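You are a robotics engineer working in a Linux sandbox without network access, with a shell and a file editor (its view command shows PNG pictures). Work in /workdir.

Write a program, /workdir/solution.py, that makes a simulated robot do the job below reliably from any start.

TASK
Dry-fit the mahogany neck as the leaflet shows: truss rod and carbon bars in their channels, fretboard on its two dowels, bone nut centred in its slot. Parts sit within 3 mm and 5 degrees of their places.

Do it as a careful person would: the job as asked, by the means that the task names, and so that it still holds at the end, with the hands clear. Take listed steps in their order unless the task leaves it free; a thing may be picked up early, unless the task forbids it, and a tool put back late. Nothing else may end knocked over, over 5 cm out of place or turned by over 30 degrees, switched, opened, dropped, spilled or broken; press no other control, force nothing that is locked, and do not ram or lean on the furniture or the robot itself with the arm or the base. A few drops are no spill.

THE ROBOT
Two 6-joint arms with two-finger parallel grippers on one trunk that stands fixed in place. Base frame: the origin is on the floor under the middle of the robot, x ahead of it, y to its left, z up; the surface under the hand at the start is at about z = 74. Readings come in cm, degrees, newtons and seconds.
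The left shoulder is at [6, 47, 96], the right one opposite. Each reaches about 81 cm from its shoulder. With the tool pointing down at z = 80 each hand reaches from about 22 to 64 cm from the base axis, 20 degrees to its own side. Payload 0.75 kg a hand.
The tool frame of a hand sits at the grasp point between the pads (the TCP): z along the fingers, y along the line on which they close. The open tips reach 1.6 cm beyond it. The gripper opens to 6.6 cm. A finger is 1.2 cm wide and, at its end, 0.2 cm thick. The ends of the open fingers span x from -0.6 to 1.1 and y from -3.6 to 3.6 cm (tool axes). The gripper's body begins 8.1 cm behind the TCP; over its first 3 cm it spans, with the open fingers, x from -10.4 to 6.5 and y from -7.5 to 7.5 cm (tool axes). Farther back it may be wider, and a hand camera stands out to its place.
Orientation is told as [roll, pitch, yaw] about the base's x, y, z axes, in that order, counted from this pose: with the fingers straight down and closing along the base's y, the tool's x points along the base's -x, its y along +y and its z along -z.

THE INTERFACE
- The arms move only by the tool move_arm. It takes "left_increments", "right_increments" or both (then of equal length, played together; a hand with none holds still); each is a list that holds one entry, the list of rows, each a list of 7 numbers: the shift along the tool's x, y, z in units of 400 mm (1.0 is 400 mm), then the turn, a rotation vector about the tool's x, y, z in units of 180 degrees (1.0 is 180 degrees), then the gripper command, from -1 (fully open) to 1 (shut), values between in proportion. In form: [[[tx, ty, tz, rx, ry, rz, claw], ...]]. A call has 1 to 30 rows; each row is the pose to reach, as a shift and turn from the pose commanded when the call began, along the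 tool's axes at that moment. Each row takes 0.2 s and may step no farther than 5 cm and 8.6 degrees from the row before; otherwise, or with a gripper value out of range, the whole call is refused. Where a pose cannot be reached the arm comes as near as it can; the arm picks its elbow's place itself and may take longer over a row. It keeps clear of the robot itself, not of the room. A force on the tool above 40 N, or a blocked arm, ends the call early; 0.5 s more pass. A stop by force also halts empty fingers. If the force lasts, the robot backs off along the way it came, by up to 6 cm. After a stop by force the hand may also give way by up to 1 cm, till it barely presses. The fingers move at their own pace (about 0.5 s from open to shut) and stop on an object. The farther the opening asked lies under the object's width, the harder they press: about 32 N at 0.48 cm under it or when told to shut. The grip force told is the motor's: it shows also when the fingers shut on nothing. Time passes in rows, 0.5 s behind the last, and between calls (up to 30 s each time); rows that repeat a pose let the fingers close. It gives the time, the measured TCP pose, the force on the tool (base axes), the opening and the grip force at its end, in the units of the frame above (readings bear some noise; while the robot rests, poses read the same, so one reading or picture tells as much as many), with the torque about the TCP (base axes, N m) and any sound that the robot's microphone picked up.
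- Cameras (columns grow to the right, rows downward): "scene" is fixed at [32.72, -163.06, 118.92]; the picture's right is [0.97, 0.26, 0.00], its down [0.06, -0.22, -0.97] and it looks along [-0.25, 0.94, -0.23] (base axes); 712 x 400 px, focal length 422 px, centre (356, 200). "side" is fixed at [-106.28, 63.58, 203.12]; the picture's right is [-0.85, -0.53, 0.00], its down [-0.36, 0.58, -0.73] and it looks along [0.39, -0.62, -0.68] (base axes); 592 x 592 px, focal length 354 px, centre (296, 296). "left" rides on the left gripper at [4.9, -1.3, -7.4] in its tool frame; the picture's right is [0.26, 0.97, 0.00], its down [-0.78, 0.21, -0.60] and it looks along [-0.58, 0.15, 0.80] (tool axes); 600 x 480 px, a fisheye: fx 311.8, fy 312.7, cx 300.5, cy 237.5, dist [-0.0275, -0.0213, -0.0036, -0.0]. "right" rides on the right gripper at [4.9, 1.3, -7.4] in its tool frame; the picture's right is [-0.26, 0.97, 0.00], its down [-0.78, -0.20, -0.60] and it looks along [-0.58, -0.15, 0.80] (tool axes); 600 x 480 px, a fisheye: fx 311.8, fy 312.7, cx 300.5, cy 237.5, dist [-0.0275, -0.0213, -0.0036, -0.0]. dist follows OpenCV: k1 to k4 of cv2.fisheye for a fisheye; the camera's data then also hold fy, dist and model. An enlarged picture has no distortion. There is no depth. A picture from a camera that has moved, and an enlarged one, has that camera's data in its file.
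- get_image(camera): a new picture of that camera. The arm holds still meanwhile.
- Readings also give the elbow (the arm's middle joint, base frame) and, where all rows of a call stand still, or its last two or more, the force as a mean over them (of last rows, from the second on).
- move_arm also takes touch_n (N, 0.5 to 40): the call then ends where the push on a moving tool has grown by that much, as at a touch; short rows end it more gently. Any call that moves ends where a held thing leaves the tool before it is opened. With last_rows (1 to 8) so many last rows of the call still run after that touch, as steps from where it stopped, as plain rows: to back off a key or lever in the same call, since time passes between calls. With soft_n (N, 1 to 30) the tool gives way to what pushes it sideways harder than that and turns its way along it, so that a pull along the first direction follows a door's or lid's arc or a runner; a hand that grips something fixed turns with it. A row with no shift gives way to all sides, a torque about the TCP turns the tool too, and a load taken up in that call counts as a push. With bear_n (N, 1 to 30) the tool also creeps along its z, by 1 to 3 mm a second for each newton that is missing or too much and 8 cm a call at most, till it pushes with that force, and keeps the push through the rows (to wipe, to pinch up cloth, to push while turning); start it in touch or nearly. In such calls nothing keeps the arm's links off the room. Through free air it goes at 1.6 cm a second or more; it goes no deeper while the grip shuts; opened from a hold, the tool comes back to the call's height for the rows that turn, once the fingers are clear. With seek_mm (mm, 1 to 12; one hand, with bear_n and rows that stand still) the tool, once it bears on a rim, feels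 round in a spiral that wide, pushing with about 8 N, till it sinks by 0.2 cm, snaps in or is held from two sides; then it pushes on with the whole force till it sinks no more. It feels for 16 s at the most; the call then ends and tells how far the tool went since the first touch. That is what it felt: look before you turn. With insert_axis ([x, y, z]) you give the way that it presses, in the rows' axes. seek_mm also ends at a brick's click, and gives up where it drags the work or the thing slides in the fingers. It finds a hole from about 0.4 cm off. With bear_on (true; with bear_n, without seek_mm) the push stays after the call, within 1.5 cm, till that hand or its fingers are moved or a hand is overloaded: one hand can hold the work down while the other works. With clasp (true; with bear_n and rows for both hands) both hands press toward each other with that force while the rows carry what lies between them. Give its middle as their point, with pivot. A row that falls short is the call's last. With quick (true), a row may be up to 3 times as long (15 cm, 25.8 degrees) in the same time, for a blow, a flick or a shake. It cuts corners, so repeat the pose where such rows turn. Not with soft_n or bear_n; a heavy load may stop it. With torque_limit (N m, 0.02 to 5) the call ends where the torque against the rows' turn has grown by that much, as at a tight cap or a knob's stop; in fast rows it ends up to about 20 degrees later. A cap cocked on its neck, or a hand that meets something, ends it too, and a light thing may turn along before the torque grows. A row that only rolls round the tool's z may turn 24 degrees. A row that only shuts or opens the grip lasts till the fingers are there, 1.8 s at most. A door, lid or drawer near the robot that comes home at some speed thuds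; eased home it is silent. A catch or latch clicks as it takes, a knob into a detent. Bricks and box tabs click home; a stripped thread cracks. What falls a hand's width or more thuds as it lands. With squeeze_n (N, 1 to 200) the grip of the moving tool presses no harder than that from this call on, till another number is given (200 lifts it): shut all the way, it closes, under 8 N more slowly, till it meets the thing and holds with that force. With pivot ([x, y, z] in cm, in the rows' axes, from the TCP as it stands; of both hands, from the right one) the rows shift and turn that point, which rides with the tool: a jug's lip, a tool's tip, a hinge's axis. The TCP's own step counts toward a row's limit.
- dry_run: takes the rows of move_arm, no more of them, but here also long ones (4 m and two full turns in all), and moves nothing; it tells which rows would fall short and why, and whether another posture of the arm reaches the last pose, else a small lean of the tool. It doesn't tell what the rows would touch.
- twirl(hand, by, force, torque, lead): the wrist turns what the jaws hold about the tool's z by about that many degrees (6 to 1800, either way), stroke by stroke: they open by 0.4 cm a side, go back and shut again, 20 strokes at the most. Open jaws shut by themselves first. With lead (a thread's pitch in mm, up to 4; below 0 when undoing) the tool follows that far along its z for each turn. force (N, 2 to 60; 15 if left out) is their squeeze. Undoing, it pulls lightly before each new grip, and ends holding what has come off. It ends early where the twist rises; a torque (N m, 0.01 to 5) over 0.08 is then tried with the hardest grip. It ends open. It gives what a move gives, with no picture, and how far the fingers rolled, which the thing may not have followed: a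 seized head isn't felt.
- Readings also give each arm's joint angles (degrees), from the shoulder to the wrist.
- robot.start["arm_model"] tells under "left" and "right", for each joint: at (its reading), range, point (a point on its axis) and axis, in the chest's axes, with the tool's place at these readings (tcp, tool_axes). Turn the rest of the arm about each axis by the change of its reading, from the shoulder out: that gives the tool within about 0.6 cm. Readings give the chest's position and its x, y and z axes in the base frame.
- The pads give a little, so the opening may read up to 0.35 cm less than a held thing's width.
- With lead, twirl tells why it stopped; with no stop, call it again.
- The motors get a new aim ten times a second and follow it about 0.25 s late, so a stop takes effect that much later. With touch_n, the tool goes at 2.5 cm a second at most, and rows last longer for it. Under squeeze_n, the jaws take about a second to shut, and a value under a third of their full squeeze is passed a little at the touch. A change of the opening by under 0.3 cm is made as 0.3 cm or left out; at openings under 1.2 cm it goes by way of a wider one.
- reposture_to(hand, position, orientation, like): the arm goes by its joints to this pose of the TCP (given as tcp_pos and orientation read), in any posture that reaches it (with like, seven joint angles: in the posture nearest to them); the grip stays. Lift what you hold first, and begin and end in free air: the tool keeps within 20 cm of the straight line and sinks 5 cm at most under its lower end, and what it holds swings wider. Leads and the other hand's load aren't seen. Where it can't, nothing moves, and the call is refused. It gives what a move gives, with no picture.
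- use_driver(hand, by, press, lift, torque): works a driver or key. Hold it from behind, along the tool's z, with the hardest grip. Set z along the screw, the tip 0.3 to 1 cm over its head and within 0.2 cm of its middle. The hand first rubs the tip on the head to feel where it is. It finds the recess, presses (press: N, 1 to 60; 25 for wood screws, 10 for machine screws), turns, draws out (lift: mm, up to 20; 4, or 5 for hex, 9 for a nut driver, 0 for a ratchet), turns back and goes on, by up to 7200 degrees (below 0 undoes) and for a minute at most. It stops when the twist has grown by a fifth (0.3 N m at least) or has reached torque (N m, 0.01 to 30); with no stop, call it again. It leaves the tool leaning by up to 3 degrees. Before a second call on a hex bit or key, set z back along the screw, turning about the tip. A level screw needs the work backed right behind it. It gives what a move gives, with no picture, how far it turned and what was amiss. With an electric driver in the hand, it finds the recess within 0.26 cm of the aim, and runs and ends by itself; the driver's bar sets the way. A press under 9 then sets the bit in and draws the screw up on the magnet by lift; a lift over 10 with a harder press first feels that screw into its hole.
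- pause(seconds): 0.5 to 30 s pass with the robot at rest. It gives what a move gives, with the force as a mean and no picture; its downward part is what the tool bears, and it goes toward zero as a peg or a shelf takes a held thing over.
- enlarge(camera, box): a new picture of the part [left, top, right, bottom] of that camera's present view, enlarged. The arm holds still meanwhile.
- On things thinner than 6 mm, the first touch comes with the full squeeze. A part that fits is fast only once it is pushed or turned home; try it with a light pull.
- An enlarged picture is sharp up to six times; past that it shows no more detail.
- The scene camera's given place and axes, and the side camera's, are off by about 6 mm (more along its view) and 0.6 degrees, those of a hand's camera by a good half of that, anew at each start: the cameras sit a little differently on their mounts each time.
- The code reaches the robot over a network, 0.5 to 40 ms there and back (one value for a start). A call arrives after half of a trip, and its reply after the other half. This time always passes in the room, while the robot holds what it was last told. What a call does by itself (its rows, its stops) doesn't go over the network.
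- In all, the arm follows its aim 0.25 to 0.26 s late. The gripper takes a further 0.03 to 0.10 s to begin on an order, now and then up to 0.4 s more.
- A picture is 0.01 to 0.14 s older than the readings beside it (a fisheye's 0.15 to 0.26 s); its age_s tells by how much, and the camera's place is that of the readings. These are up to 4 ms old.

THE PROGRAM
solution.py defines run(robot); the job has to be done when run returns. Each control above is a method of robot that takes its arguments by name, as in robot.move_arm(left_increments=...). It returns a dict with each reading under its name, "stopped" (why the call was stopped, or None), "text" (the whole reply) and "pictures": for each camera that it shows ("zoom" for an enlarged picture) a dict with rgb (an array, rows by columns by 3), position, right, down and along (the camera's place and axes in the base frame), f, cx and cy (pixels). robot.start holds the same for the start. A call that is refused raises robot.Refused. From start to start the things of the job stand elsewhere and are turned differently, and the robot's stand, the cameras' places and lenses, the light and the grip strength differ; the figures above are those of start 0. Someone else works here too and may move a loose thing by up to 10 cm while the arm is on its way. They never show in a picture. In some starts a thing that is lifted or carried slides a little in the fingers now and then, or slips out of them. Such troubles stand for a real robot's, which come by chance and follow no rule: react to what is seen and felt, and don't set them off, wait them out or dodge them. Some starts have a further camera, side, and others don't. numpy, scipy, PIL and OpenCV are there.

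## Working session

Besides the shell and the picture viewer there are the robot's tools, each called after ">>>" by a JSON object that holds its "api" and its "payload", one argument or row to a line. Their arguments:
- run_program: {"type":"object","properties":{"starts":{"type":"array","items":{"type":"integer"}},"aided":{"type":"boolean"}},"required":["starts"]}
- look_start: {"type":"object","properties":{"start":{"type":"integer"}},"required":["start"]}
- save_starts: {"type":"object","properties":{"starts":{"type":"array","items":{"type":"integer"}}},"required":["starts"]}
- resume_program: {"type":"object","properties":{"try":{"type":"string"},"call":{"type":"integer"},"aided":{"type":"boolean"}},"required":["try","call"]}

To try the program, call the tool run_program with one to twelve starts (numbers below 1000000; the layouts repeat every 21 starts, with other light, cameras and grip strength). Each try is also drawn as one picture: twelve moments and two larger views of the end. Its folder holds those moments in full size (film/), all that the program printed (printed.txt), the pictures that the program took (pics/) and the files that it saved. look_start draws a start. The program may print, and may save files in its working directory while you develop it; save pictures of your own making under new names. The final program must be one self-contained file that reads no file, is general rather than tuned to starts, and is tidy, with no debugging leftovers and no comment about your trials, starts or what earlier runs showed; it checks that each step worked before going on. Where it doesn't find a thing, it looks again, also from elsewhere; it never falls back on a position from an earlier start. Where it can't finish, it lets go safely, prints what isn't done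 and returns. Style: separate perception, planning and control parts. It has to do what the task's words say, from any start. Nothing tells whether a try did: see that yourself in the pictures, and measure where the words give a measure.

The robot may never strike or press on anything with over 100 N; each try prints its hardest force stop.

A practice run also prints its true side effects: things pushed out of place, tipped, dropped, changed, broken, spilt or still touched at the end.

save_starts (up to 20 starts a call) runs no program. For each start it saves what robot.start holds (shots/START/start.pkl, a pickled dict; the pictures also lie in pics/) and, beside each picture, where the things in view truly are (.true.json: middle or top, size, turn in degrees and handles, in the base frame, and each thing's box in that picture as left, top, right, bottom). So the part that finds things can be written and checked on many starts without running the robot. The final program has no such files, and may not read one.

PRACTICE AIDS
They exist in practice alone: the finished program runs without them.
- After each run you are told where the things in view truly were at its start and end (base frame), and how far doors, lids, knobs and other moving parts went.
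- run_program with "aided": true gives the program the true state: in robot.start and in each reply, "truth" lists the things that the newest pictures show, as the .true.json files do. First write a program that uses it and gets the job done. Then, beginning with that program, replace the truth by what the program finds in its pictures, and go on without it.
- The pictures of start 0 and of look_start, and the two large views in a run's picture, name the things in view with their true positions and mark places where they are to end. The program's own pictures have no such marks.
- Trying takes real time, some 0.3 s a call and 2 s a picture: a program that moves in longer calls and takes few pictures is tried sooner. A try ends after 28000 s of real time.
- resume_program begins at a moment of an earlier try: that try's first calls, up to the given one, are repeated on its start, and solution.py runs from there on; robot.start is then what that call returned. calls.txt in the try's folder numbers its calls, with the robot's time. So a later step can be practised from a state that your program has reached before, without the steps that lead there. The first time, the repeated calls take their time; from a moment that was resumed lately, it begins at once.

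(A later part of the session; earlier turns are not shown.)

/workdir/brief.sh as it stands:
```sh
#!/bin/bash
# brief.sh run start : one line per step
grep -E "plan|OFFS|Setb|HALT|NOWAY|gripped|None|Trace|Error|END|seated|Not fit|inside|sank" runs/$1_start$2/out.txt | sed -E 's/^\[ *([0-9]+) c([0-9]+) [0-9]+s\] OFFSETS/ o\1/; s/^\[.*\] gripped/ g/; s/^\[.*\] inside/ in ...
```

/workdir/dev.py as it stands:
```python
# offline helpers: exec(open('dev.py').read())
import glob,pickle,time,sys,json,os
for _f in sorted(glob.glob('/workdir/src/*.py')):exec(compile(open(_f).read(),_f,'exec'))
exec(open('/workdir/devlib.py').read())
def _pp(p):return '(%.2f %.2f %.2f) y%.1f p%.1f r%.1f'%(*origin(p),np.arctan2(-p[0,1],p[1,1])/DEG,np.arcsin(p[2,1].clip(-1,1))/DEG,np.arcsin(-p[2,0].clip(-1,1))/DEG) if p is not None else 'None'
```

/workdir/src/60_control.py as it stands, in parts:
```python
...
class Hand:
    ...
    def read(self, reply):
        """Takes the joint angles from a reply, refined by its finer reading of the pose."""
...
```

>>> {"api": "run_program", "payload": {
  "starts": [10,13,12],
  "aided": true
}}

```text
start 10: the program ran to its end; ended at 1718 s after 1092 calls; force stops 0; side effects: none; picture: runs/032_start10/film.png
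truly, at the start (base frame, cm): blue truss rod middle [37.0, -22.4, 75.8], turned -94.0 degrees; carbon bar middle [28.6, -21.8, 75.7], turned -94.0 degrees; carbon bar middle [32.8, -22.1, 75.7], turned -94.0 degrees; dotted fretboard middle [60.1, -20.1, 75.7], turned -91.0 degrees; black dowel middle [36.0, 16.4, 74.9], turned 151.0 degrees; black dowel middle [41.8, -7.9, 74.9], turned -42.0 degrees; bone top nut middle [28.6, 5.3, 74.6], turned 103.0 degrees; dowel block middle [34.5, 9.0, 75.0], turned -90.0 degrees; rod rest middle [32.8, -22.1, 74.8], turned -94.0 degrees; mahogany neck middle [48.0, -15.4, 76.0], turned -90.0 degrees; brown pickup box lid flap middle [44.5, 31.2, 74.1], turned to 0.0 degrees (shut 90.0, open 0.0); brown pickup box right lid wing middle [33.2, 40.7, 74.1], turned to 0.0 degrees (shut 90.0, open 0.0); fretboard rest middle [60.1, -20.1, 74.7], turned -91.0 degrees; brown pickup box lid middle [44.5, 41.1, 74.1], turned to 0.0 degrees (shut 90.0, open 0.0)
truly, at the end (base frame, cm): blue truss rod middle [48.0, -25.9, 76.6], turned -90.0 degrees; carbon bar middle [46.9, -24.1, 76.7], turned -90.0 degrees; carbon bar middle [49.1, -24.1, 76.7], turned -90.0 degrees; dotted fretboard middle [48.0, -24.2, 77.4], turned -90.0 degrees; black dowel middle [49.2, -2.4, 76.8], turned -136.0 degrees; bone top nut middle [48.0, -0.2, 77.4], turned 0.0 degrees; brown pickup box right lid wing middle [33.2, 40.7, 74.1], turned to 0.0 degrees (shut 90.0, open 0.0); brown pickup box right back ear middle [32.2, 51.4, 74.1], turned to 0.0 degrees (shut 90.0, open 0.0); gold speed knob middle [32.7, -57.3, 76.5], turned 90.0 degrees; gold speed knob middle [38.5, -57.3, 76.5], turned 90.0 degrees; rod rest middle [32.8, -22.1, 74.8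], turned -94.0 degrees; brown pickup box lid middle [44.5, 41.1, 74.1], turned to 0.0 degrees (shut 90.0, open 0.0); gold speed knob middle [32.7, -62.5, 76.5], turned 90.0 degrees; brown pickup box lid flap middle [44.5, 31.2, 74.1], turned to 0.0 degrees (shut 90.0, open 0.0); brown pickup box back wall middle [44.5, 51.4, 74.1], turned to -0.0 degrees (shut 90.0, open 0.0); cream switch tip middle [38.5, -62.5, 77.0], turned 90.0 degrees
truly, parts that move: brown pickup box lid flap turns from 90 (shut) to 0 (open) degrees: 0 at the start, 0 to 0 on the way, 0 at the end; brown pickup box right lid wing turns from 90 (shut) to 0 (open) degrees: 0 at the start, 0 to 0 on the way, 0 at the end; brown pickup box lid turns from 90 (shut) to 0 (open) degrees: 0 at the start, 0 to 0 on the way, 0 at the end; brown pickup box right back ear turns from 90 (shut) to 0 (open) degrees: 0 at the start, 0 to 0 on the way, 0 at the end; brown pickup box back wall turns from 90 (shut) to 0 (open) degrees: -0 at the start, -0 to -0 on the way, -0 at the end; brown pickup box right side turns from 90 (shut) to 0 (open) degrees: 0 at the start, 0 to 0 on the way, 0 at the end; brown pickup box left lid wing turns from 90 (shut) to 0 (open) degrees: 0 at the start, 0 to 0 on the way, 0 at the end; brown pickup box left back ear turns from 90 (shut) to 0 (open) degrees: 0 at the start, 0 to 0 on the way, 0 at the end

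start 13: the program ran to its end; ended at 1320 s after 904 calls; force stops 0; side effects: none; picture: runs/032_start13/film.png
truly, at the start (base frame, cm): blue truss rod middle [33.5, -13.0, 75.8], turned -90.0 degrees; carbon bar middle [25.1, -13.0, 75.7], turned -90.0 degrees; carbon bar middle [29.3, -13.0, 75.7], turned -90.0 degrees; dotted fretboard middle [54.7, -10.6, 75.7], turned -90.0 degrees; black dowel middle [34.4, 10.6, 74.9], turned -82.0 degrees; black dowel middle [36.1, -6.3, 74.9], turned 133.0 degrees; bone top nut middle [50.1, -4.8, 74.6], turned 116.0 degrees; dowel block middle [29.5, 19.0, 75.0], turned -90.0 degrees; mahogany neck middle [43.0, -5.4, 76.0], turned -90.0 degrees; rod rest middle [29.3, -13.0, 74.8], turned -90.0 degrees; gold speed knob middle [33.5, -47.3, 76.5], turned 90.0 degrees; thumbwheel post middle [39.3, -47.5, 76.5], turned 90.0 degrees; gold speed knob middle [27.7, -47.3, 76.5], turned 90.0 degrees; tailpiece stud middle [44.5, -47.5, 76.3], turned 90.0 degrees; fretboard rest middle [54.7, -10.6, 74.7], turned -90.0 degrees; cream switch tip middle [33.5, -52.5, 77.0], turned 90.0 degrees
truly, at the end (base frame, cm): blue truss rod middle [43.0, -15.8, 76.6], turned -90.0 degrees; carbon bar middle [44.1, -13.9, 76.7], turned -90.0 degrees; carbon bar middle [41.9, -14.0, 76.7], turned -90.0 degrees; dotted fretboard middle [54.7, -10.6, 75.7], turned -90.0 degrees; black dowel middle [44.2, 7.8, 76.8], turned 23.0 degrees; black dowel middle [36.1, -6.3, 74.9], turned 133.0 degrees; bone top nut middle [50.1, -4.8, 74.6], turned 116.0 degrees; gold speed knob middle [27.7, -47.3, 76.5], turned 90.0 degrees; gold speed knob middle [33.5, -47.3, 76.5], turned 90.0 degrees; gold speed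 knob middle [27.7, -52.5, 76.5], turned 90.0 degrees; cream switch tip middle [33.5, -52.5, 77.0], turned 90.0 degrees; brown pickup box right lid wing middle [28.2, 50.7, 74.1], turned to 0.0 degrees (shut 90.0, open 0.0); thumbwheel post middle [39.3, -47.5, 76.5], turned 90.0 degrees; brown pickup box lid flap middle [39.5, 41.2, 74.1], turned to 0.0 degrees (shut 90.0, open 0.0); gold speed knob middle [27.7, -57.7, 76.5], turned 90.0 degrees; thumbwheel post middle [39.3, -52.5, 76.5], turned 90.0 degrees
truly, parts that move: brown pickup box right lid wing turns from 90 (shut) to 0 (open) degrees: 0 at the start, 0 to 0 on the way, 0 at the end; brown pickup box lid flap turns from 90 (shut) to 0 (open) degrees: 0 at the start, 0 to 0 on the way, 0 at the end; brown pickup box lid turns from 90 (shut) to 0 (open) degrees: 0 at the start, 0 to 0 on the way, 0 at the end; brown pickup box right back ear turns from 90 (shut) to 0 (open) degrees: 0 at the start, 0 to 0 on the way, 0 at the end; brown pickup box back wall turns from 90 (shut) to 0 (open) degrees: -0 at the start, -0 to -0 on the way, -0 at the end; brown pickup box left lid wing turns from 90 (shut) to 0 (open) degrees: 0 at the start, 0 to 0 on the way, 0 at the end

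start 12: the program ran to its end; ended at 1869 s after 1144 calls; force stops 0; side effects: none; picture: runs/032_start12/film.png
truly, at the start (base frame, cm): blue truss rod middle [38.2, -22.5, 75.8], turned -94.0 degrees; carbon bar middle [29.8, -21.9, 75.7], turned -94.0 degrees; carbon bar middle [34.0, -22.2, 75.7], turned -94.0 degrees; dotted fretboard middle [59.3, -24.1, 75.7], turned -93.0 degrees; black dowel middle [38.4, 3.1, 74.9], turned 45.0 degrees; black dowel middle [36.4, -16.9, 74.9], turned -69.0 degrees; bone top nut middle [27.7, -18.9, 74.6], turned -154.0 degrees; dowel block middle [34.5, 9.0, 75.0], turned -90.0 degrees; rod rest middle [34.0, -22.2, 74.8], turned -94.0 degrees; mahogany neck middle [48.0, -15.4, 76.0], turned -90.0 degrees; gold speed knob middle [38.5, -57.3, 76.5], turned 90.0 degrees; gold speed knob middle [32.7, -57.3, 76.5], turned 90.0 degrees; thumbwheel post middle [44.3, -57.5, 76.5], turned 90.0 degrees; fretboard rest middle [59.3, -24.1, 74.7], turned -93.0 degrees; cream switch tip middle [38.5, -62.5, 77.0], turned 90.0 degrees; gold speed knob middle [32.7, -62.5, 76.5], turned 90.0 degrees
truly, at the end (base frame, cm): blue truss rod middle [48.0, -25.8, 76.6], turned -90.0 degrees; carbon bar middle [46.9, -23.9, 76.7], turned -90.0 degrees; carbon bar middle [49.2, -23.8, 76.7], turned -90.0 degrees; dotted fretboard middle [48.0, -23.9, 77.4], turned -90.0 degrees; black dowel middle [49.3, -44.5, 76.9], turned 66.0 degrees; black dowel middle [49.2, -2.2, 76.8], turned -174.0 degrees; bone top nut middle [48.0, -0.1, 77.4], turned 0.0 degrees; brown pickup box right lid wing middle [33.3, 40.7, 74.1], turned to 0.0 degrees (shut 90.0, open 0.0); brown pickup box right back ear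 middle [32.2, 51.4, 74.1], turned to 0.0 degrees (shut 90.0, open 0.0); gold speed knob middle [32.7, -57.3, 76.5], turned 90.0 degrees; brown pickup box lid middle [44.5, 41.0, 74.1], turned to 0.0 degrees (shut 90.0, open 0.0); rod rest middle [34.0, -22.2, 74.8], turned -94.0 degrees; gold speed knob middle [38.5, -57.3, 76.5], turned 90.0 degrees; brown pickup box lid flap middle [44.5, 31.2, 74.1], turned to 0.0 degrees (shut 90.0, open 0.0); brown pickup box back wall middle [44.5, 51.3, 74.1], turned to -0.0 degrees (shut 90.0, open 0.0); gold speed knob middle [32.7, -62.5, 76.5], turned 90.0 degrees
truly, parts that move: brown pickup box right lid wing turns from 90 (shut) to 0 (open) degrees: 0 at the start, 0 to 0 on the way, 0 at the end; brown pickup box right back ear turns from 90 (shut) to 0 (open) degrees: 0 at the start, 0 to 0 on the way, 0 at the end; brown pickup box lid turns from 90 (shut) to 0 (open) degrees: 0 at the start, 0 to 0 on the way, 0 at the end; brown pickup box lid flap turns from 90 (shut) to 0 (open) degrees: 0 at the start, 0 to 0 on the way, 0 at the end; brown pickup box back wall turns from 90 (shut) to 0 (open) degrees: -0 at the start, -0 to -0 on the way, -0 at the end; brown pickup box right side turns from 90 (shut) to 0 (open) degrees: 0 at the start, 0 to 0 on the way, 0 at the end; brown pickup box left lid wing turns from 90 (shut) to 0 (open) degrees: 0 at the start, 0 to 0 on the way, 0 at the end; brown pickup box left back ear turns from 90 (shut) to 0 (open) degrees: 0 at the start, 0 to 0 on the way, 0 at the end
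```

```bash
cd /workdir; for s in 10 13 12; do echo "=== $s"; ./brief.sh 032 $s; done
```

```text
=== 10
[ 46 c138 214s] plan truss rod right cost .3 q [38 28 109 2 43 -45] [26 38 88 2 54 -61] to (.00 -1.38 2.65) y-.0
 g .53 33N o65 [0 -.32 .27] [-.14 -.29 1.89] o70 [0 .1 .02] [.07 .11 1.14] o75 [.03 -.01 -.03] [.07 -.01 -.04]
[ 76 c248 374s] plan carbon bar right cost .5 q [47 22 123 2 36 -36] [29 37 89 2 54 -58] to (-1.15 -8.56 2.80) y-.0
 g .38 33N o95 [.11 -.14 -.21] [-.15 -.1 1.33] o100 [.05 -.06 -.09] [.06 -.03 1.21] o105 [.04 -.12 -.02] [-.07 -.1 1.16] s 0N[-.36 -.01 -1.15] 0N[-.22 .04 -1.48] o111 [-.02 -.1 .12] [.02 -.1 .11]
[112 c374 555s] plan carbon bar right cost .5 q [42 25 116 2 39 -41] [28 41 83 2 57 -59] to (1.15 -8.56 2.80) y-.0
 g .38 33N o131 [.01 -.2 .17] [-.2 -.17 1.49] o136 [-.08 -.04 .03] [.03 -.03 1.02] o141 [.05 -.07 -.03] [-.06 -.06 .7] s 0N[-.11 0 -.88] 0N[0 .02 -.87] 3N[.01 .03 -.87] 7N[.01 .02 -.87] 12N[.01 .02 -.88] o147 [-.02 -.09 .1] [.03 -.09 -.03]
[148 c511 774s] plan dowel right cost .3 q [47 49 70 2 61 -132] [2 32 98 2 50 -15] to (1.25 -29.21 2.80) y11.0
 g .46 33N s 0N[.06 .03 -.42] 0N[.07 .03 -.44] 3N[.09 .04 -.62] 3N[.11 .04 -.66] 7N[.11 .04 -.67] 12N[.11 .04 -.97] 12N[.08 .04 -1.13] in 1.03 o168 [.02 -.09 .16] [0 .08 .15]
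[169 c602 923s] plan dowel left cost .8 q [-30 37 101 -41 54 124] [-47 55 60 -4 36 2] to (1.25 13.15 2.80) y4.0
 g .46 33N s 0N[0 .04 -.96] in .78 o189 [.09 0 -.01] [0 -.02 -.01]
[190 c679 1036s] plan fretboard right cost .8 q [19 62 46 23 67 106] [20 35 96 29 45 94] to (.00 -8.54 3.40) y-.0
 g 4.97 33N o209 [-.02 .06 -.01] [-.01 .07 .61] [-.01 .06 .3] o214 [-.16 .05 .07] [.05 .05 .11] [-.05 .03 .03] o219 [-.13 .11 .04] [0 .11 .06] [-.06 .1 .06]
[220 c777 1213s] plan nut left cost 1.8 q [-58 38 91 -9 49 21] [-53 62 42 15 66 -60] to (.00 15.28 3.40) y9.0
 g .38 33N
[230 c817 1271s] HALT left  [-2.9, 3.2, .1] ['left hand out of reach, approached as far as the arm can'] tip [-1.21 16.38 6.67]
Setback: the left arm stopped: left hand out of reach, approached as far as the arm can.
[258 c946 1448s] plan nut right cost 1.7 q [59 48 76 24 47 126] [53 60 46 -16 64 -117] to (.00 15.28 3.40) y-9.0
 g .38 33N in -.05 in .11 o284 [-.12 .03 .05] [-.12 .06 .08] [-.13 .01 .07] o289 [-.17 .02 .04] [-.17 .05 .07] [-.17 -.01 .06] o294 [-.09 .03 .02] [-.09 .04 .06] [-.1 0 .04] o299 [.01 -.01 .01] [.01 .02 0] [.01 .01 0]
All parts are seated.
[299 c1092 1751s] END
=== 13
[ 30 c107 142s] found carbon bar None
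[ 48 c145 211s] found dowel None
[ 61 c174 249s] found dowel None
[ 62 c174 249s] plan truss rod right cost .3 q [52 34 97 -2 50 -36] [41 41 84 -2 57 -47] to (.00 -1.38 2.65) y-.0
 g .53 24N o81 [-.02 -.45 .46] [-.14 -.44 1.48] o86 [.03 -.1 0] [-.02 -.08 1.06] o91 [.04 .01 -.01] [.06 .01 -.04]
[ 92 c280 399s] plan carbon bar right cost .5 q [56 31 104 -2 46 -32] [43 41 82 -2 58 -45] to (-1.15 -8.56 2.80) y-.0
 g .40 24N o111 [.08 -.2 .51] [-.02 -.19 1.11] o121 [0 -.2 .62] [.05 -.19 .82] o135 [.05 -.35 .2] [.02 -.35 .96] o140 [-.02 -.08 .09] [.11 -.07 .98] o145 [.03 -.01 .02] [0 -.01 .02]
Setback: the carbon bar was not found.
[178 c586 858s] found dowel None
[179 c586 858s] plan carbon bar right cost .5 q [61 29 110 -2 43 -26] [42 44 77 -2 60 -46] to (1.15 -8.56 2.80) y-.0
 g .40 24N o198 [.05 -.32 .07] [-.11 -.31 1.1] o203 [.02 .02 .07] [.06 .03 1.02] o208 [.03 .04 0] [.01 .05 .05]
[209 c689 999s] plan dowel left cost .2 q [-52 38 93 -2 47 -16] [-45 49 66 -3 63 -116] to (1.25 13.15 2.80) y16.0
 g .47 24N s 0N[.07 .02 -.58] 0N[.11 -.02 -.68] 0N[.11 -.02 -.7] 3N[.12 -.02 -.72] 7N[.1 -.01 -.96] 7N[.09 -.01 -1.16] in .97 o229 [0 0 .25] [0 .07 .25] s 0N[.01 -.06 -.26] 3N[-.02 -.04 -.33] 3N[-.05 -.02 -.36] 7N[-.08 -.01 -.45] o235 [-.01 -.01 .01] [-.04 .05 .01]
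Setback: the dowel was not found.
[265 c901 1348s] found dowel None
Setback: the dowel was not found.
Not fitted: dowel, fretboard, nut.
[265 c904 1352s] END
=== 12
[ 41 c128 209s] found dowel None
[ 42 c128 209s] plan truss rod right cost .3 q [38 30 106 -1 46 -49] [27 39 87 -1 56 -63] to (.00 -1.38 2.65) y-.0
 g .53 31N o61 [-.03 -.25 .63] [-.06 -.24 1.48] o66 [0 .13 .18] [.11 .13 .93] o71 [-.01 -.04 -.02] [.03 -.04 -.05]
[ 72 c231 354s] plan nut right cost .4 q [52 36 100 -2 65 27] [65 49 70 -2 61 65] to (-2.00 16.00 .60) y9.0
 g .38 31N
[ 82 c272 413s] plan carbon bar right cost .5 q [47 23 120 -1 38 -40] [30 38 88 -1 55 -60] to (-1.15 -8.56 2.80) y-.0
 g .38 31N o101 [.02 -.24 .07] [-.04 -.23 1.18] o106 [0 .09 .11] [.07 .1 .78] o111 [.05 .08 .53] [-.06 .08 .64] s 0N[-.04 .01 -.84] o117 [.02 .05 .01] [-.03 .05 0]
[118 c408 605s] plan carbon bar right cost .5 q [42 27 114 -1 41 -44] [29 41 81 -1 58 -62] to (1.15 -8.56 2.80) y-.0
 g .38 31N o137 [.05 -.13 .24] [-.16 -.12 1.2] o142 [.04 .06 .1] [-.06 .07 1] o147 [0 .04 .03] [.03 .05 .64] s 0N[.03 0 -.91] o153 [.03 .02 0] [.01 .02 .19] s 0N[.03 .03 -.47] 3N[.04 .04 -.48] 7N[.06 .05 -.48] 12N[.06 .06 -.48] o159 [.01 .06 .02] [-.01 .06 .24] s 0N[-.03 -.01 -.46] 3N[-.02 -.01 -.47] 7N[0 -.01 -.46] 12N[-.02 .01 -.5] o165 [.03 .07 0] [.06 .07 -.04]
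[166 c594 894s] plan dowel right cost .5 q [55 58 53 4 62 142] [-1 34 96 10 55 62] to (1.25 -29.21 2.80) y2.0
 g .48 31N s 0N[.03 .07 -.49] 0N[.05 .06 -.56] 0N[.07 .07 -.57] 3N[.08 .07 -.67] 3N[.09 .07 -.68] 7N[.09 .08 -.7] 12N[.07 .09 -.94] 12N[.07 .07 -1.13] 12N[.07 .08 -1.21] in 1.05 o186 [.07 .03 .13] [-.01 .06 .13]
Setback: the dowel was not found.
[217 c791 1226s] plan dowel right cost .5 q [37 39 93 19 60 -128] [46 55 57 0 50 -6] to (1.25 13.15 2.80) y14.0
 g .48 31N s 0N[.09 .01 -.61] 0N[.1 .02 -.74] 0N[.12 .03 -.79] 3N[.16 .04 -.8] 7N[.14 .04 -1.06] 7N[.14 .04 -1.23] in .98 o237 [.08 .04 .24] [.04 .04 .24] s 0N[.11 .1 -.36] 0N[.13 .15 -.37] 3N[.16 .15 -.4] 7N[.07 .14 -.56] o243 [.13 -.02 0] [-.03 .04 -.01]
[244 c900 1439s] plan fretboard right cost .6 q [20 60 48 9 71 110] [25 37 90 10 51 108] to (.00 -8.54 3.40) y-.0
 g 4.97 30N o267 [-.2 .25 .61] [-.13 .25 .78] [-.16 .24 .64] o277 [-.15 .18 .09] [-.38 .19 .8] [-.27 .21 .44] o282 [-.06 .23 -.23] [.04 .24 .27] [-.01 .23 .01] o287 [-.05 .16 .06] [.02 .16 .05] [-.02 .15 .08]
[288 c1056 1699s] plan nut left cost 1.6 q [-58 53 64 -17 72 -48] [-54 62 42 20 65 121] to (.00 15.28 3.40) y-9.0
 g .36 31N in .23 o308 [.04 .05 .08] [.04 .07 .04] [.06 .08 .06] o313 [.03 -.02 .01] [.03 .01 -.04] [.04 -.03 -.01]
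All parts are seated.
[313 c1144 1841s] END
```

```bash
cd /workdir; sed -i 's#s/0\\./\\./g#s/([[ (-])0\\./\\1./g#' brief.sh; grep -E "cand|found|inspect|Setb" runs/032_start13/out.txt | cut -c1-150 | grep -v "truss\|fretb"; ls runs/032_start13/dbg | tr '\n' ' '
```

```text
[ 27 c107 138s]   cand carbon bar 1.76 q0.99/806 (-13.73 -7.58 1.73) y0.1 p0.1 r-0.1
[ 28 c107 138s] found carbon bar (-13.73 -7.58 1.73) y0.1 p0.1 r-0.1
[ 29 c107 142s]   cand carbon bar 1.00 q0.50/695 (-17.92 -12.42 1.71) y0.0 p0.0 r0.1
[ 30 c107 142s] found carbon bar None
[ 31 c107 156s]   cand nut 1.88 q0.95/346 (7.10 0.62 0.56) y26.1 p-0.4 r0.3
[ 34 c117 179s] inspect nut sup 0.96/301 x 0.82/74 (7.06 0.61 0.68) y26.1 p-0.6 r-0.2 d  w 6.60 T[7.1 0.6 0.6] y206 t0
[ 35 c117 179s] found nut (7.06 0.61 0.68) y26.1 p-0.6 r-0.2
[ 36 c117 182s]   cand dowel 0.94 q0.47/194 (-17.90 -18.25 1.75) y57.3 p88.6 r1.2
[ 39 c126 191s] inspect dowel sup 0.67/132 x 0.25/44 (-17.99 -18.23 1.90) y-102.2 p86.8 r-3.1 d  w 6.60 T[-6.9 -0.9 0.9] y223 t0
[ 40 c126 191s]   cand dowel 0.94 q0.48/186 (-17.87 -19.26 1.77) y-48.8 p88.7 r1.0
[ 43 c135 200s] inspect dowel sup 0.55/132 x 0.20/44 (-18.00 -19.03 1.90) y-101.8 p82.8 r7.0 d  w 6.60 T[-6.9 -0.9 0.9] y223 t0
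[ 44 c135 200s]   cand dowel 0.90 q0.44/240 (-17.99 7.71 1.73) y30.8 p89.4 r-0.3
[ 47 c145 211s] inspect dowel sup 0.64/132 x 0.20/44 (-18.01 7.62 1.84) y-69.5 p86.3 r3.5 d  w 6.60 T[-8.6 16 0.9] y8 t0
[ 48 c145 211s] found dowel None
[ 49 c145 214s]   cand dowel 0.94 q0.47/194 (-17.90 -18.25 1.75) y57.3 p88.6 r1.2
[ 52 c155 228s] inspect dowel sup 0.63/132 x 0.23/44 (-17.99 -18.11 1.87) y-134.0 p88.5 r-1.0 d  w 6.60 T[-6.9 -0.9 0.9] y223 t0
[ 53 c155 228s]   cand dowel 0.94 q0.48/186 (-17.87 -19.26 1.77) y-48.8 p88.7 r1.0
[ 56 c164 238s] inspect dowel sup 0.55/132 x 0.18/44 (-18.00 -18.97 1.88) y-124.0 p87.6 r2.0 d  w 6.60 T[-6.9 -0.9 0.9] y223 t0
[ 57 c164 238s]   cand dowel 0.90 q0.44/240 (-17.99 7.71 1.73) y30.8 p89.4 r-0.3
[ 60 c174 249s] inspect dowel sup 0.65/132 x 0.20/44 (-17.99 7.91 1.77) y-43.5 p88.4 r1.1 d  w 6.60 T[-8.6 16 0.9] y8 t0
[ 61 c174 249s] found dowel None
Setback: the carbon bar was not found.
[166 c565 802s]   cand carbon bar 1.79 q0.98/627 (-18.01 -7.57 1.74) y0.1 p0.1 r-0.0
[167 c565 802s] found carbon bar (-18.01 -7.57 1.74) y0.1 p0.1 r-0.0
[168 c565 812s]   cand nut 1.85 q0.92/360 (7.14 0.58 0.55) y26.5 p-1.6 r0.7
[171 c576 840s] inspect nut sup 0.95/301 x 0.80/74 (7.07 0.59 0.66) y26.0 p-0.5 r-0.1 d  w 6.57 T[7.1 0.6 0.6] y206 t0
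[172 c576 840s] found nut (7.07 0.59 0.66) y26.0 p-0.5 r-0.1
[173 c576 842s]   cand dowel 1.46 q0.94/203 (-8.65 16.06 0.92) y22.4 p0.1 r0.6
[176 c586 855s] inspect dowel sup 0.86/120 x 0.85/48 (-8.64 16.05 0.92) y13.8 p0.2 r0.1 d  w 6.60 T[-8.6 16 0.9] y8 t0
[177 c586 855s] found dowel (-8.64 16.05 0.92) y13.8 p0.2 r0.1
[178 c586 858s] found dowel None
Setback: the dowel was not found.
[256 c882 1314s]   cand nut 1.74 q0.83/358 (7.12 0.65 0.54) y26.2 p0.0 r-2.7
[259 c892 1338s] inspect nut sup 0.96/301 x 0.85/74 (7.08 0.59 0.63) y26.1 p-0.4 r-0.3 d  w 6.57 T[7.1 0.6 0.6] y206 t0
[260 c892 1338s] found nut (7.08 0.59 0.63) y26.1 p-0.4 r-0.3
[261 c892 1340s]   cand dowel 1.13 q0.67/63 (13.18 -23.29 2.01) y39.9 p-1.0 r-0.2
[264 c901 1348s] inspect dowel sup 0.19/120 x 0.35/48 (13.09 -23.41 2.70) y37.3 p1.2 r3.0 d  w 6.57 T[-6.9 -0.9 0.9] y223 t0
[265 c901 1348s] found dowel None
Setback: the dowel was not found.
034.pkl 039.pkl 043.pkl 047.pkl 052.pkl 056.pkl 060.pkl 066.pkl 071.pkl 075.pkl 080.pkl 085.pkl 090.pkl 096.pkl 101.pkl 105.pkl 110.pkl 115.pkl 120.pkl 125.pkl 129.pkl 134.pkl 139.pkl 144.pkl 171.pkl 176.pkl 183.pkl 188.pkl 192.pkl 197.pkl 202.pkl 207.pkl 213.pkl 218.pkl 222.pkl 228.pkl 234.pkl 259.pkl 264.pkl start.pkl state_174.pkl state_280.pkl state_469.pkl state_586.pkl state_689.pkl state_787.pkl state_901.pkl 
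```

View /workdir/runs/032_start13/film.png

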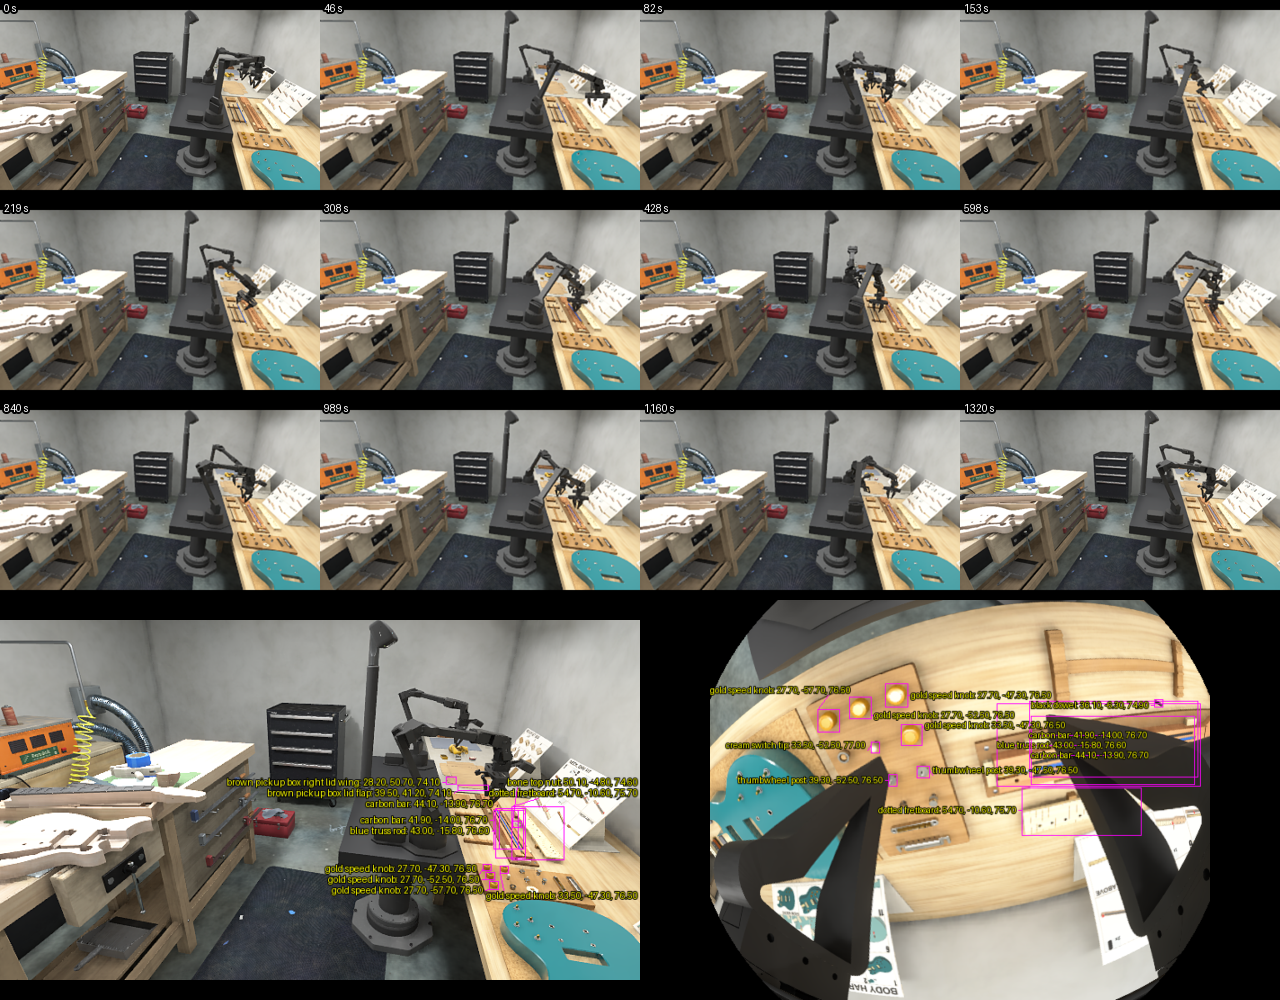

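```bash
cd /workdir; df -h . | tail -1; du -sh runs; cat > /tmp/l.py <<'EOF'
exec(open('/workdir/dev.py').read())
L=json.load(open('/workdir/exp/layouts.json'))
for s in map(str,(1,2,4,5,6,7,8,9,11,15,16,17)):
    l=L[s];print(s,'neck',l['neck'],'board',_pp(np.array(l['fretboard'][0])).split(' p')[0],'leaf',np.round(l['leaflet'],0)[:,:2].tolist(),'rest',_pp(np.array(l['rod rest'])).split(' p')[0],'dow',[np.array(p)[:2,3].round(1).tolist() for p in l['dowel']],'nut',_pp(np.array(l['nut'][0])))
EOF
python3 /tmp/l.py; for s in 1 2 5 6 16 17 11; do echo "-- $s"; grep -E "plan (fretb|nut|dowel)" /tmp/mock_$s.txt | cut -c16-200 | tail -n +3| head -4; done
```

```text
/dev/vda        252G   11G   71G  14% /
9.4G	runs
1 neck [53.0, 4.6] board (11.90 1.90 1.70) y-2.0 leaf [[19, -17], [19, 25]] rest (-12.90 -9.10 0.00) y-4.0 dow [[-21.7, 22.3], [-23.2, 1.2]] nut (7.10 11.10 0.60) y-14.0 p0.0 r-0.0
2 neck [58.0, -15.4] board (9.80 -8.50 1.70) y-0.0 leaf [[19, -17], [19, 25]] rest (-14.30 -5.60 0.00) y7.0 dow [[-8.2, 26.4], [-12.1, 21.4]] nut (-16.40 -4.00 0.60) y-161.0 p0.0 r-0.0
4 neck [58.0, -10.4] board (15.10 -9.20 1.70) y5.0 leaf [[21.0, -17.0], [21.0, 25.0]] rest (-14.70 -10.80 0.00) y-3.0 dow [[-22.5, 12.1], [-13.9, 14.6]] nut (-21.70 28.20 0.60) y-173.0 p0.0 r-0.0
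5 neck [58.0, -15.4] board (11.50 -6.50 1.70) y-0.0 leaf [[19, -17], [19, 25]] rest (-12.30 -6.00 0.00) y-3.0 dow [[-21.0, 33.4], [-5.4, 21.1]] nut (-10.30 4.70 1.50) y-6.0 p26.0 r-0.0
6 neck [53.0, 4.6] board (11.10 -6.60 1.70) y-1.0 leaf [[19, -17], [19, 25]] rest (-15.70 -7.80 0.00) y-1.0 dow [[-7.6, 15.4], [-20.1, 14.8]] nut (9.00 6.70 2.60) y36.0 p0.0 r-0.0
7 neck [63.0, -15.4] board (11.90 -13.20 1.70) y4.0 leaf [[19, -17], [19, 25]] rest (-12.70 -6.80 0.00) y4.0 dow [[-15.4, 17.9], [-14.8, -6.3]] nut (-15.60 32.30 0.60) y114.0 p0.0 r-0.0
8 neck [53.0, -15.4] board (13.00 -1.20 1.70) y-2.0 leaf [[19, -17], [19, 25]] rest (-15.90 -4.60 0.00) y1.0 dow [[5.9, 11.2], [-8.2, 16.6]] nut (-21.40 32.10 0.60) y24.0 p0.0 r-0.0
9 neck [53.0, -15.4] board (12.40 -0.30 1.70) y-1.0 leaf [[19, -17], [19, 25]] rest (-14.70 -9.90 0.00) y5.0 dow [[-20.5, 29.9], [-19.5, 26.0]] nut (-15.90 10.00 0.60) y9.0 p0.0 r-0.0
11 neck [48.0, -20.4] board (11.90 -11.70 1.70) y-0.0 leaf [[19, -17], [19, 25]] rest (-11.50 -6.60 0.00) y-0.0 dow [[-11.8, 34.7], [-9.7, 20.8]] nut (-21.10 10.60 0.60) y-2.0 p0.0 r-0.0
15 neck [53.0, -20.4] board (13.40 -11.40 1.70) y7.0 leaf [[19.0, -17.0], [19.0, 25.0]] rest (-14.20 -6.10 0.00) y1.0 dow [[-9.0, 30.5], [-22.6, 16.4]] nut (-16.90 -3.10 0.60) y27.0 p0.0 r-0.0
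16 neck [58.0, -20.4] board (10.10 1.10 1.70) y1.0 leaf [[19, -17], [19, 25]] rest (-14.30 -12.30 0.00) y-0.0 dow [[-22.3, 18.5], [-22.1, 21.6]] nut (-8.10 24.30 0.60) y-171.0 p0.0 r-0.0
17 neck [58.0, -15.4] board (10.70 -3.20 1.70) y3.0 leaf [[19, -17], [19, 25]] rest (-14.30 -8.00 0.00) y-2.0 dow [[-9.2, 34.4], [-9.0, 14.0]] nut (-19.90 14.80 0.60) y-67.0 p0.0 r-0.0
-- 1
an dowel right cost 1.5 tip [0 -0.2 0.46] z [0 -0.62 -0.79] y [1 0 0] q [64 62 52 19 30 -30] [12 42 89 52 46 -105] to (1.25 -29.21 2.80) y170.0
an fretboard left cost 9.2 tip [0.13 2.7 0.19] z [0.31 -0.7 -0.64] y [0.91 0.41 0] q [-23 68 45 -55 41 79] [-49 44 96 -118 18 133] to (-12.90 -9.10 1.90) y-4.0
an fretboard right cost 1.1 tip [0 0.44 0.05] z [0 0.5 -0.87] y [1 0 0] q [44 41 92 41 31 105] [35 60 50 30 56 111] to (0.00 -8.54 3.40) y-0.0
an nut left cost 2.3 tip [0.28 0 0.35] z [0.34 0 -0.94] y [0 1 0] q [-32 57 56 8 48 -22] [-23 45 76 -23 54 79] to (0.00 15.28 3.40) y-90.0
-- 2
an fretboard right cost 3.6 tip [0.06 0.43 -0.26] z [0.21 0.49 -0.85] y [0.97 -0.21 0.12] q [12 67 40 31 57 99] [15 44 83 41 40 86] to (0.00 -8.54 3.40) y-0.0
an nut right cost 3.7 tip [0 -1.14 0.56] z [0 0.71 -0.71] y [1 0 0] q [55 57 69 -35 86 -41] [53 68 39 -46 52 -105] to (0.00 15.28 3.40) y-90.0
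-- 5
an fretboard right cost 5.8 tip [0.13 0.33 0.02] z [0.32 0.65 -0.69] y [-0.91 0.41 -0.05] q [12 68 44 50 48 -83] [21 33 121 113 30 -149] to (-12.30 -6.00 1.90) y-3.0
an nut right cost 1.7 tip [0 -1.97 0.37] z [0 -0.34 -0.94] y [1 0 0] q [29 44 91 72 38 -112] [58 48 76 -23 48 72] to (-20.00 12.00 0.60) y90.0
an fretboard right cost 0.4 tip [0 0 -0.2] z [0 0 -1] y [1 0 0] q [32 39 89 0 52 125] [24 56 52 0 72 114] to (0.00 -8.54 3.40) y-0.0
an nut left cost 3.2 tip [-0.02 -0.44 0.54] z [0.05 0.71 -0.71] y [1 0 0.07] q [-72 55 72 59 50 68] [-52 67 41 45 48 102] to (0.00 15.28 3.40) y-90.0
-- 6
an nut left cost 1.0 tip [0 0.44 0.45] z [0 0.5 -0.87] y [1 0 0] q [-29 59 53 -19 43 -144] [-39 45 85 -19 75 -30] to (-20.00 12.00 0.60) y90.0
an fretboard NONE
an fretboard NONE
an fretboard NONE
-- 16
an fretboard right cost 4.7 tip [0.08 0.38 -0.2] z [0.28 0.59 -0.76] y [-0.94 0.31 -0.12] q [15 68 41 40 50 -81] [4 28 127 88 34 -151] to (-14.30 -12.30 1.90) y-0.0
an fretboard right cost 0.3 tip [0 0 -0.2] z [0 0 -1] y [1 0 0] q [20 29 108 0 43 110] [19 51 61 0 68 109] to (0.00 -8.54 3.40) y-0.0
an nut NONE
an nut NONE
-- 17
an fretboard right cost 6.7 tip [0.12 -0.64 -0.21] z [0.34 0.56 -0.75] y [-0.91 0.41 -0.11] q [15 67 42 41 47 -78] [21 29 127 114 25 -155] to (-14.30 -8.00 1.90) y-2.0
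an fretboard right cost 0.3 tip [0 0 -0.2] z [0 0 -1] y [1 0 0] q [32 35 97 0 48 124] [24 56 52 0 72 114] to (0.00 -8.54 3.40) y-0.0
an nut left cost 3.5 tip [-0.02 -0.44 0.54] z [0.05 0.71 -0.71] y [1 0 0.07] q [-72 62 57 49 71 62] [-52 67 41 45 48 102] to (0.00 15.28 3.40) y-90.0
-- 11
an dowel NONE
an dowel NONE
```

```bash
cd /workdir; cat > /tmp/l.py <<'EOF'
exec(open('/workdir/dev.py').read())
L=json.load(open('/workdir/exp/layouts.json'))
for s in map(str,range(21)):
    l=L[s];b=np.array(l['block'])
    print(s,'block',b[:2,3].round(1),[(np.array(p)[:3,3]-b[:3,3]*(1,1,0)).round(1).tolist() for p in l['dowel']+l['nut'] if abs(np.array(p)[:2,3]-b[:2,3]).max()<6.5],end='; ')
EOF
python3 /tmp/l.py; echo; grep -h -i "dowel" shots/11/pics/*.true.json | head -0; python3 - <<'EOF'
import json,glob
for f in glob.glob('/workdir/shots/11/**/*.true.json',recursive=True):
    t=json.load(open(f));t=t['things'] if isinstance(t,dict) else t
    print(f.split('/')[-1],[(e['name'],e['centre'],e.get('size'),e.get('box')) for e in t if 'dowel' in e['name']])
EOF
grep -E "plan" /tmp/mock_11.txt | cut -c16-200 | head -6
```

```text
0 block [-13.5  24.4] []; 1 block [-13.5  24.4] []; 2 block [-16.6  27. ] [[4.5, -5.6, 0.9]]; 3 block [-13.5  24.4] []; 4 block [-13.5  24.4] []; 5 block [-13.5  24.4] []; 6 block [-13.5  24.4] []; 7 block [-13.5  24.4] []; 8 block [-16.   26.7] [[-5.4, 5.4, 0.6]]; 9 block [-13.5  24.4] [[-6.0, 1.6, 0.9]]; 10 block [-13.5  24.4] [[-5.9, -3.7, 0.6]]; 11 block [-14.9  20.5] [[5.2, 0.3, 0.9]]; 12 block [-13.5  24.4] [[3.9, -5.9, 0.9]]; 13 block [-13.5  24.4] []; 14 block [-13.5  24.4] []; 15 block [-13.5  24.4] [[4.5, 6.1, 0.9]]; 16 block [-13.5  24.4] [[5.4, -0.1, 0.6]]; 17 block [-13.5  24.4] []; 18 block [-13.5  24.4] [[5.9, 2.9, 0.9]]; 19 block [-11.1  18.9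] []; 20 block [-13.5  24.4] []; 
000_side.true.json [('black dowel', [36.2, 14.3, 74.9], [0.6, 0.6, 1.8], None), ('black dowel', [38.3, 0.4, 74.9], [0.6, 0.6, 1.8], None), ('dowel block', [33.1, 0.1, 75.0], [9.0, 9.0, 2.0], [417, 289, 440, 302])]
000_scene.true.json [('black dowel', [36.2, 14.3, 74.9], [0.6, 0.6, 1.8], None), ('black dowel', [38.3, 0.4, 74.9], [0.6, 0.6, 1.8], None), ('dowel block', [33.1, 0.1, 75.0], [9.0, 9.0, 2.0], [245, 255, 291, 284])]
000_right.true.json [('black dowel', [36.2, 14.3, 74.9], [0.6, 0.6, 1.8], [587, 71, 598, 85]), ('black dowel', [38.3, 0.4, 74.9], [0.6, 0.6, 1.8], [547, 78, 557, 87]), ('dowel block', [33.1, 0.1, 75.0], [9.0, 9.0, 2.0], [487, -20, 595, 114])]
000_left.true.json [('black dowel', [36.2, 14.3, 74.9], [0.6, 0.6, 1.8], [402, 128, 414, 140]), ('black dowel', [38.3, 0.4, 74.9], [0.6, 0.6, 1.8], [261, 104, 269, 112]), ('dowel block', [33.1, 0.1, 75.0], [9.0, 9.0, 2.0], [210, 4, 342, 108])]
n truss rod right cost 0.3 tip [0 0 -0.02] z [0 0 -1] y [-1 0 0] q [30 29 108 0 43 -60] [22 35 95 0 51 -68] to (0.00 -10.38 2.65) y-0.0
n carbon bar right cost 0.5 tip [0 0 -0.04] z [0 0 -1] y [-1 0 0] q [38 21 124 0 35 -52] [24 34 96 0 50 -66] to (-1.15 -8.56 2.80) y-0.0
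n carbon bar right cost 0.5 tip [0 0 -0.04] z [0 0 -1] y [-1 0 0] q [34 25 117 0 38 -56] [23 37 90 0 53 -67] to (1.15 -8.56 2.80) y-0.0
n dowel right cost 1.3 tip [0 -0.22 0.43] z [0 -0.5 -0.87] y [1 0 0] q [64 64 44 1 42 -2] [-17 35 100 37 56 -121] to (1.25 -29.21 2.80) y170.0
an dowel NONE
an dowel NONE
```

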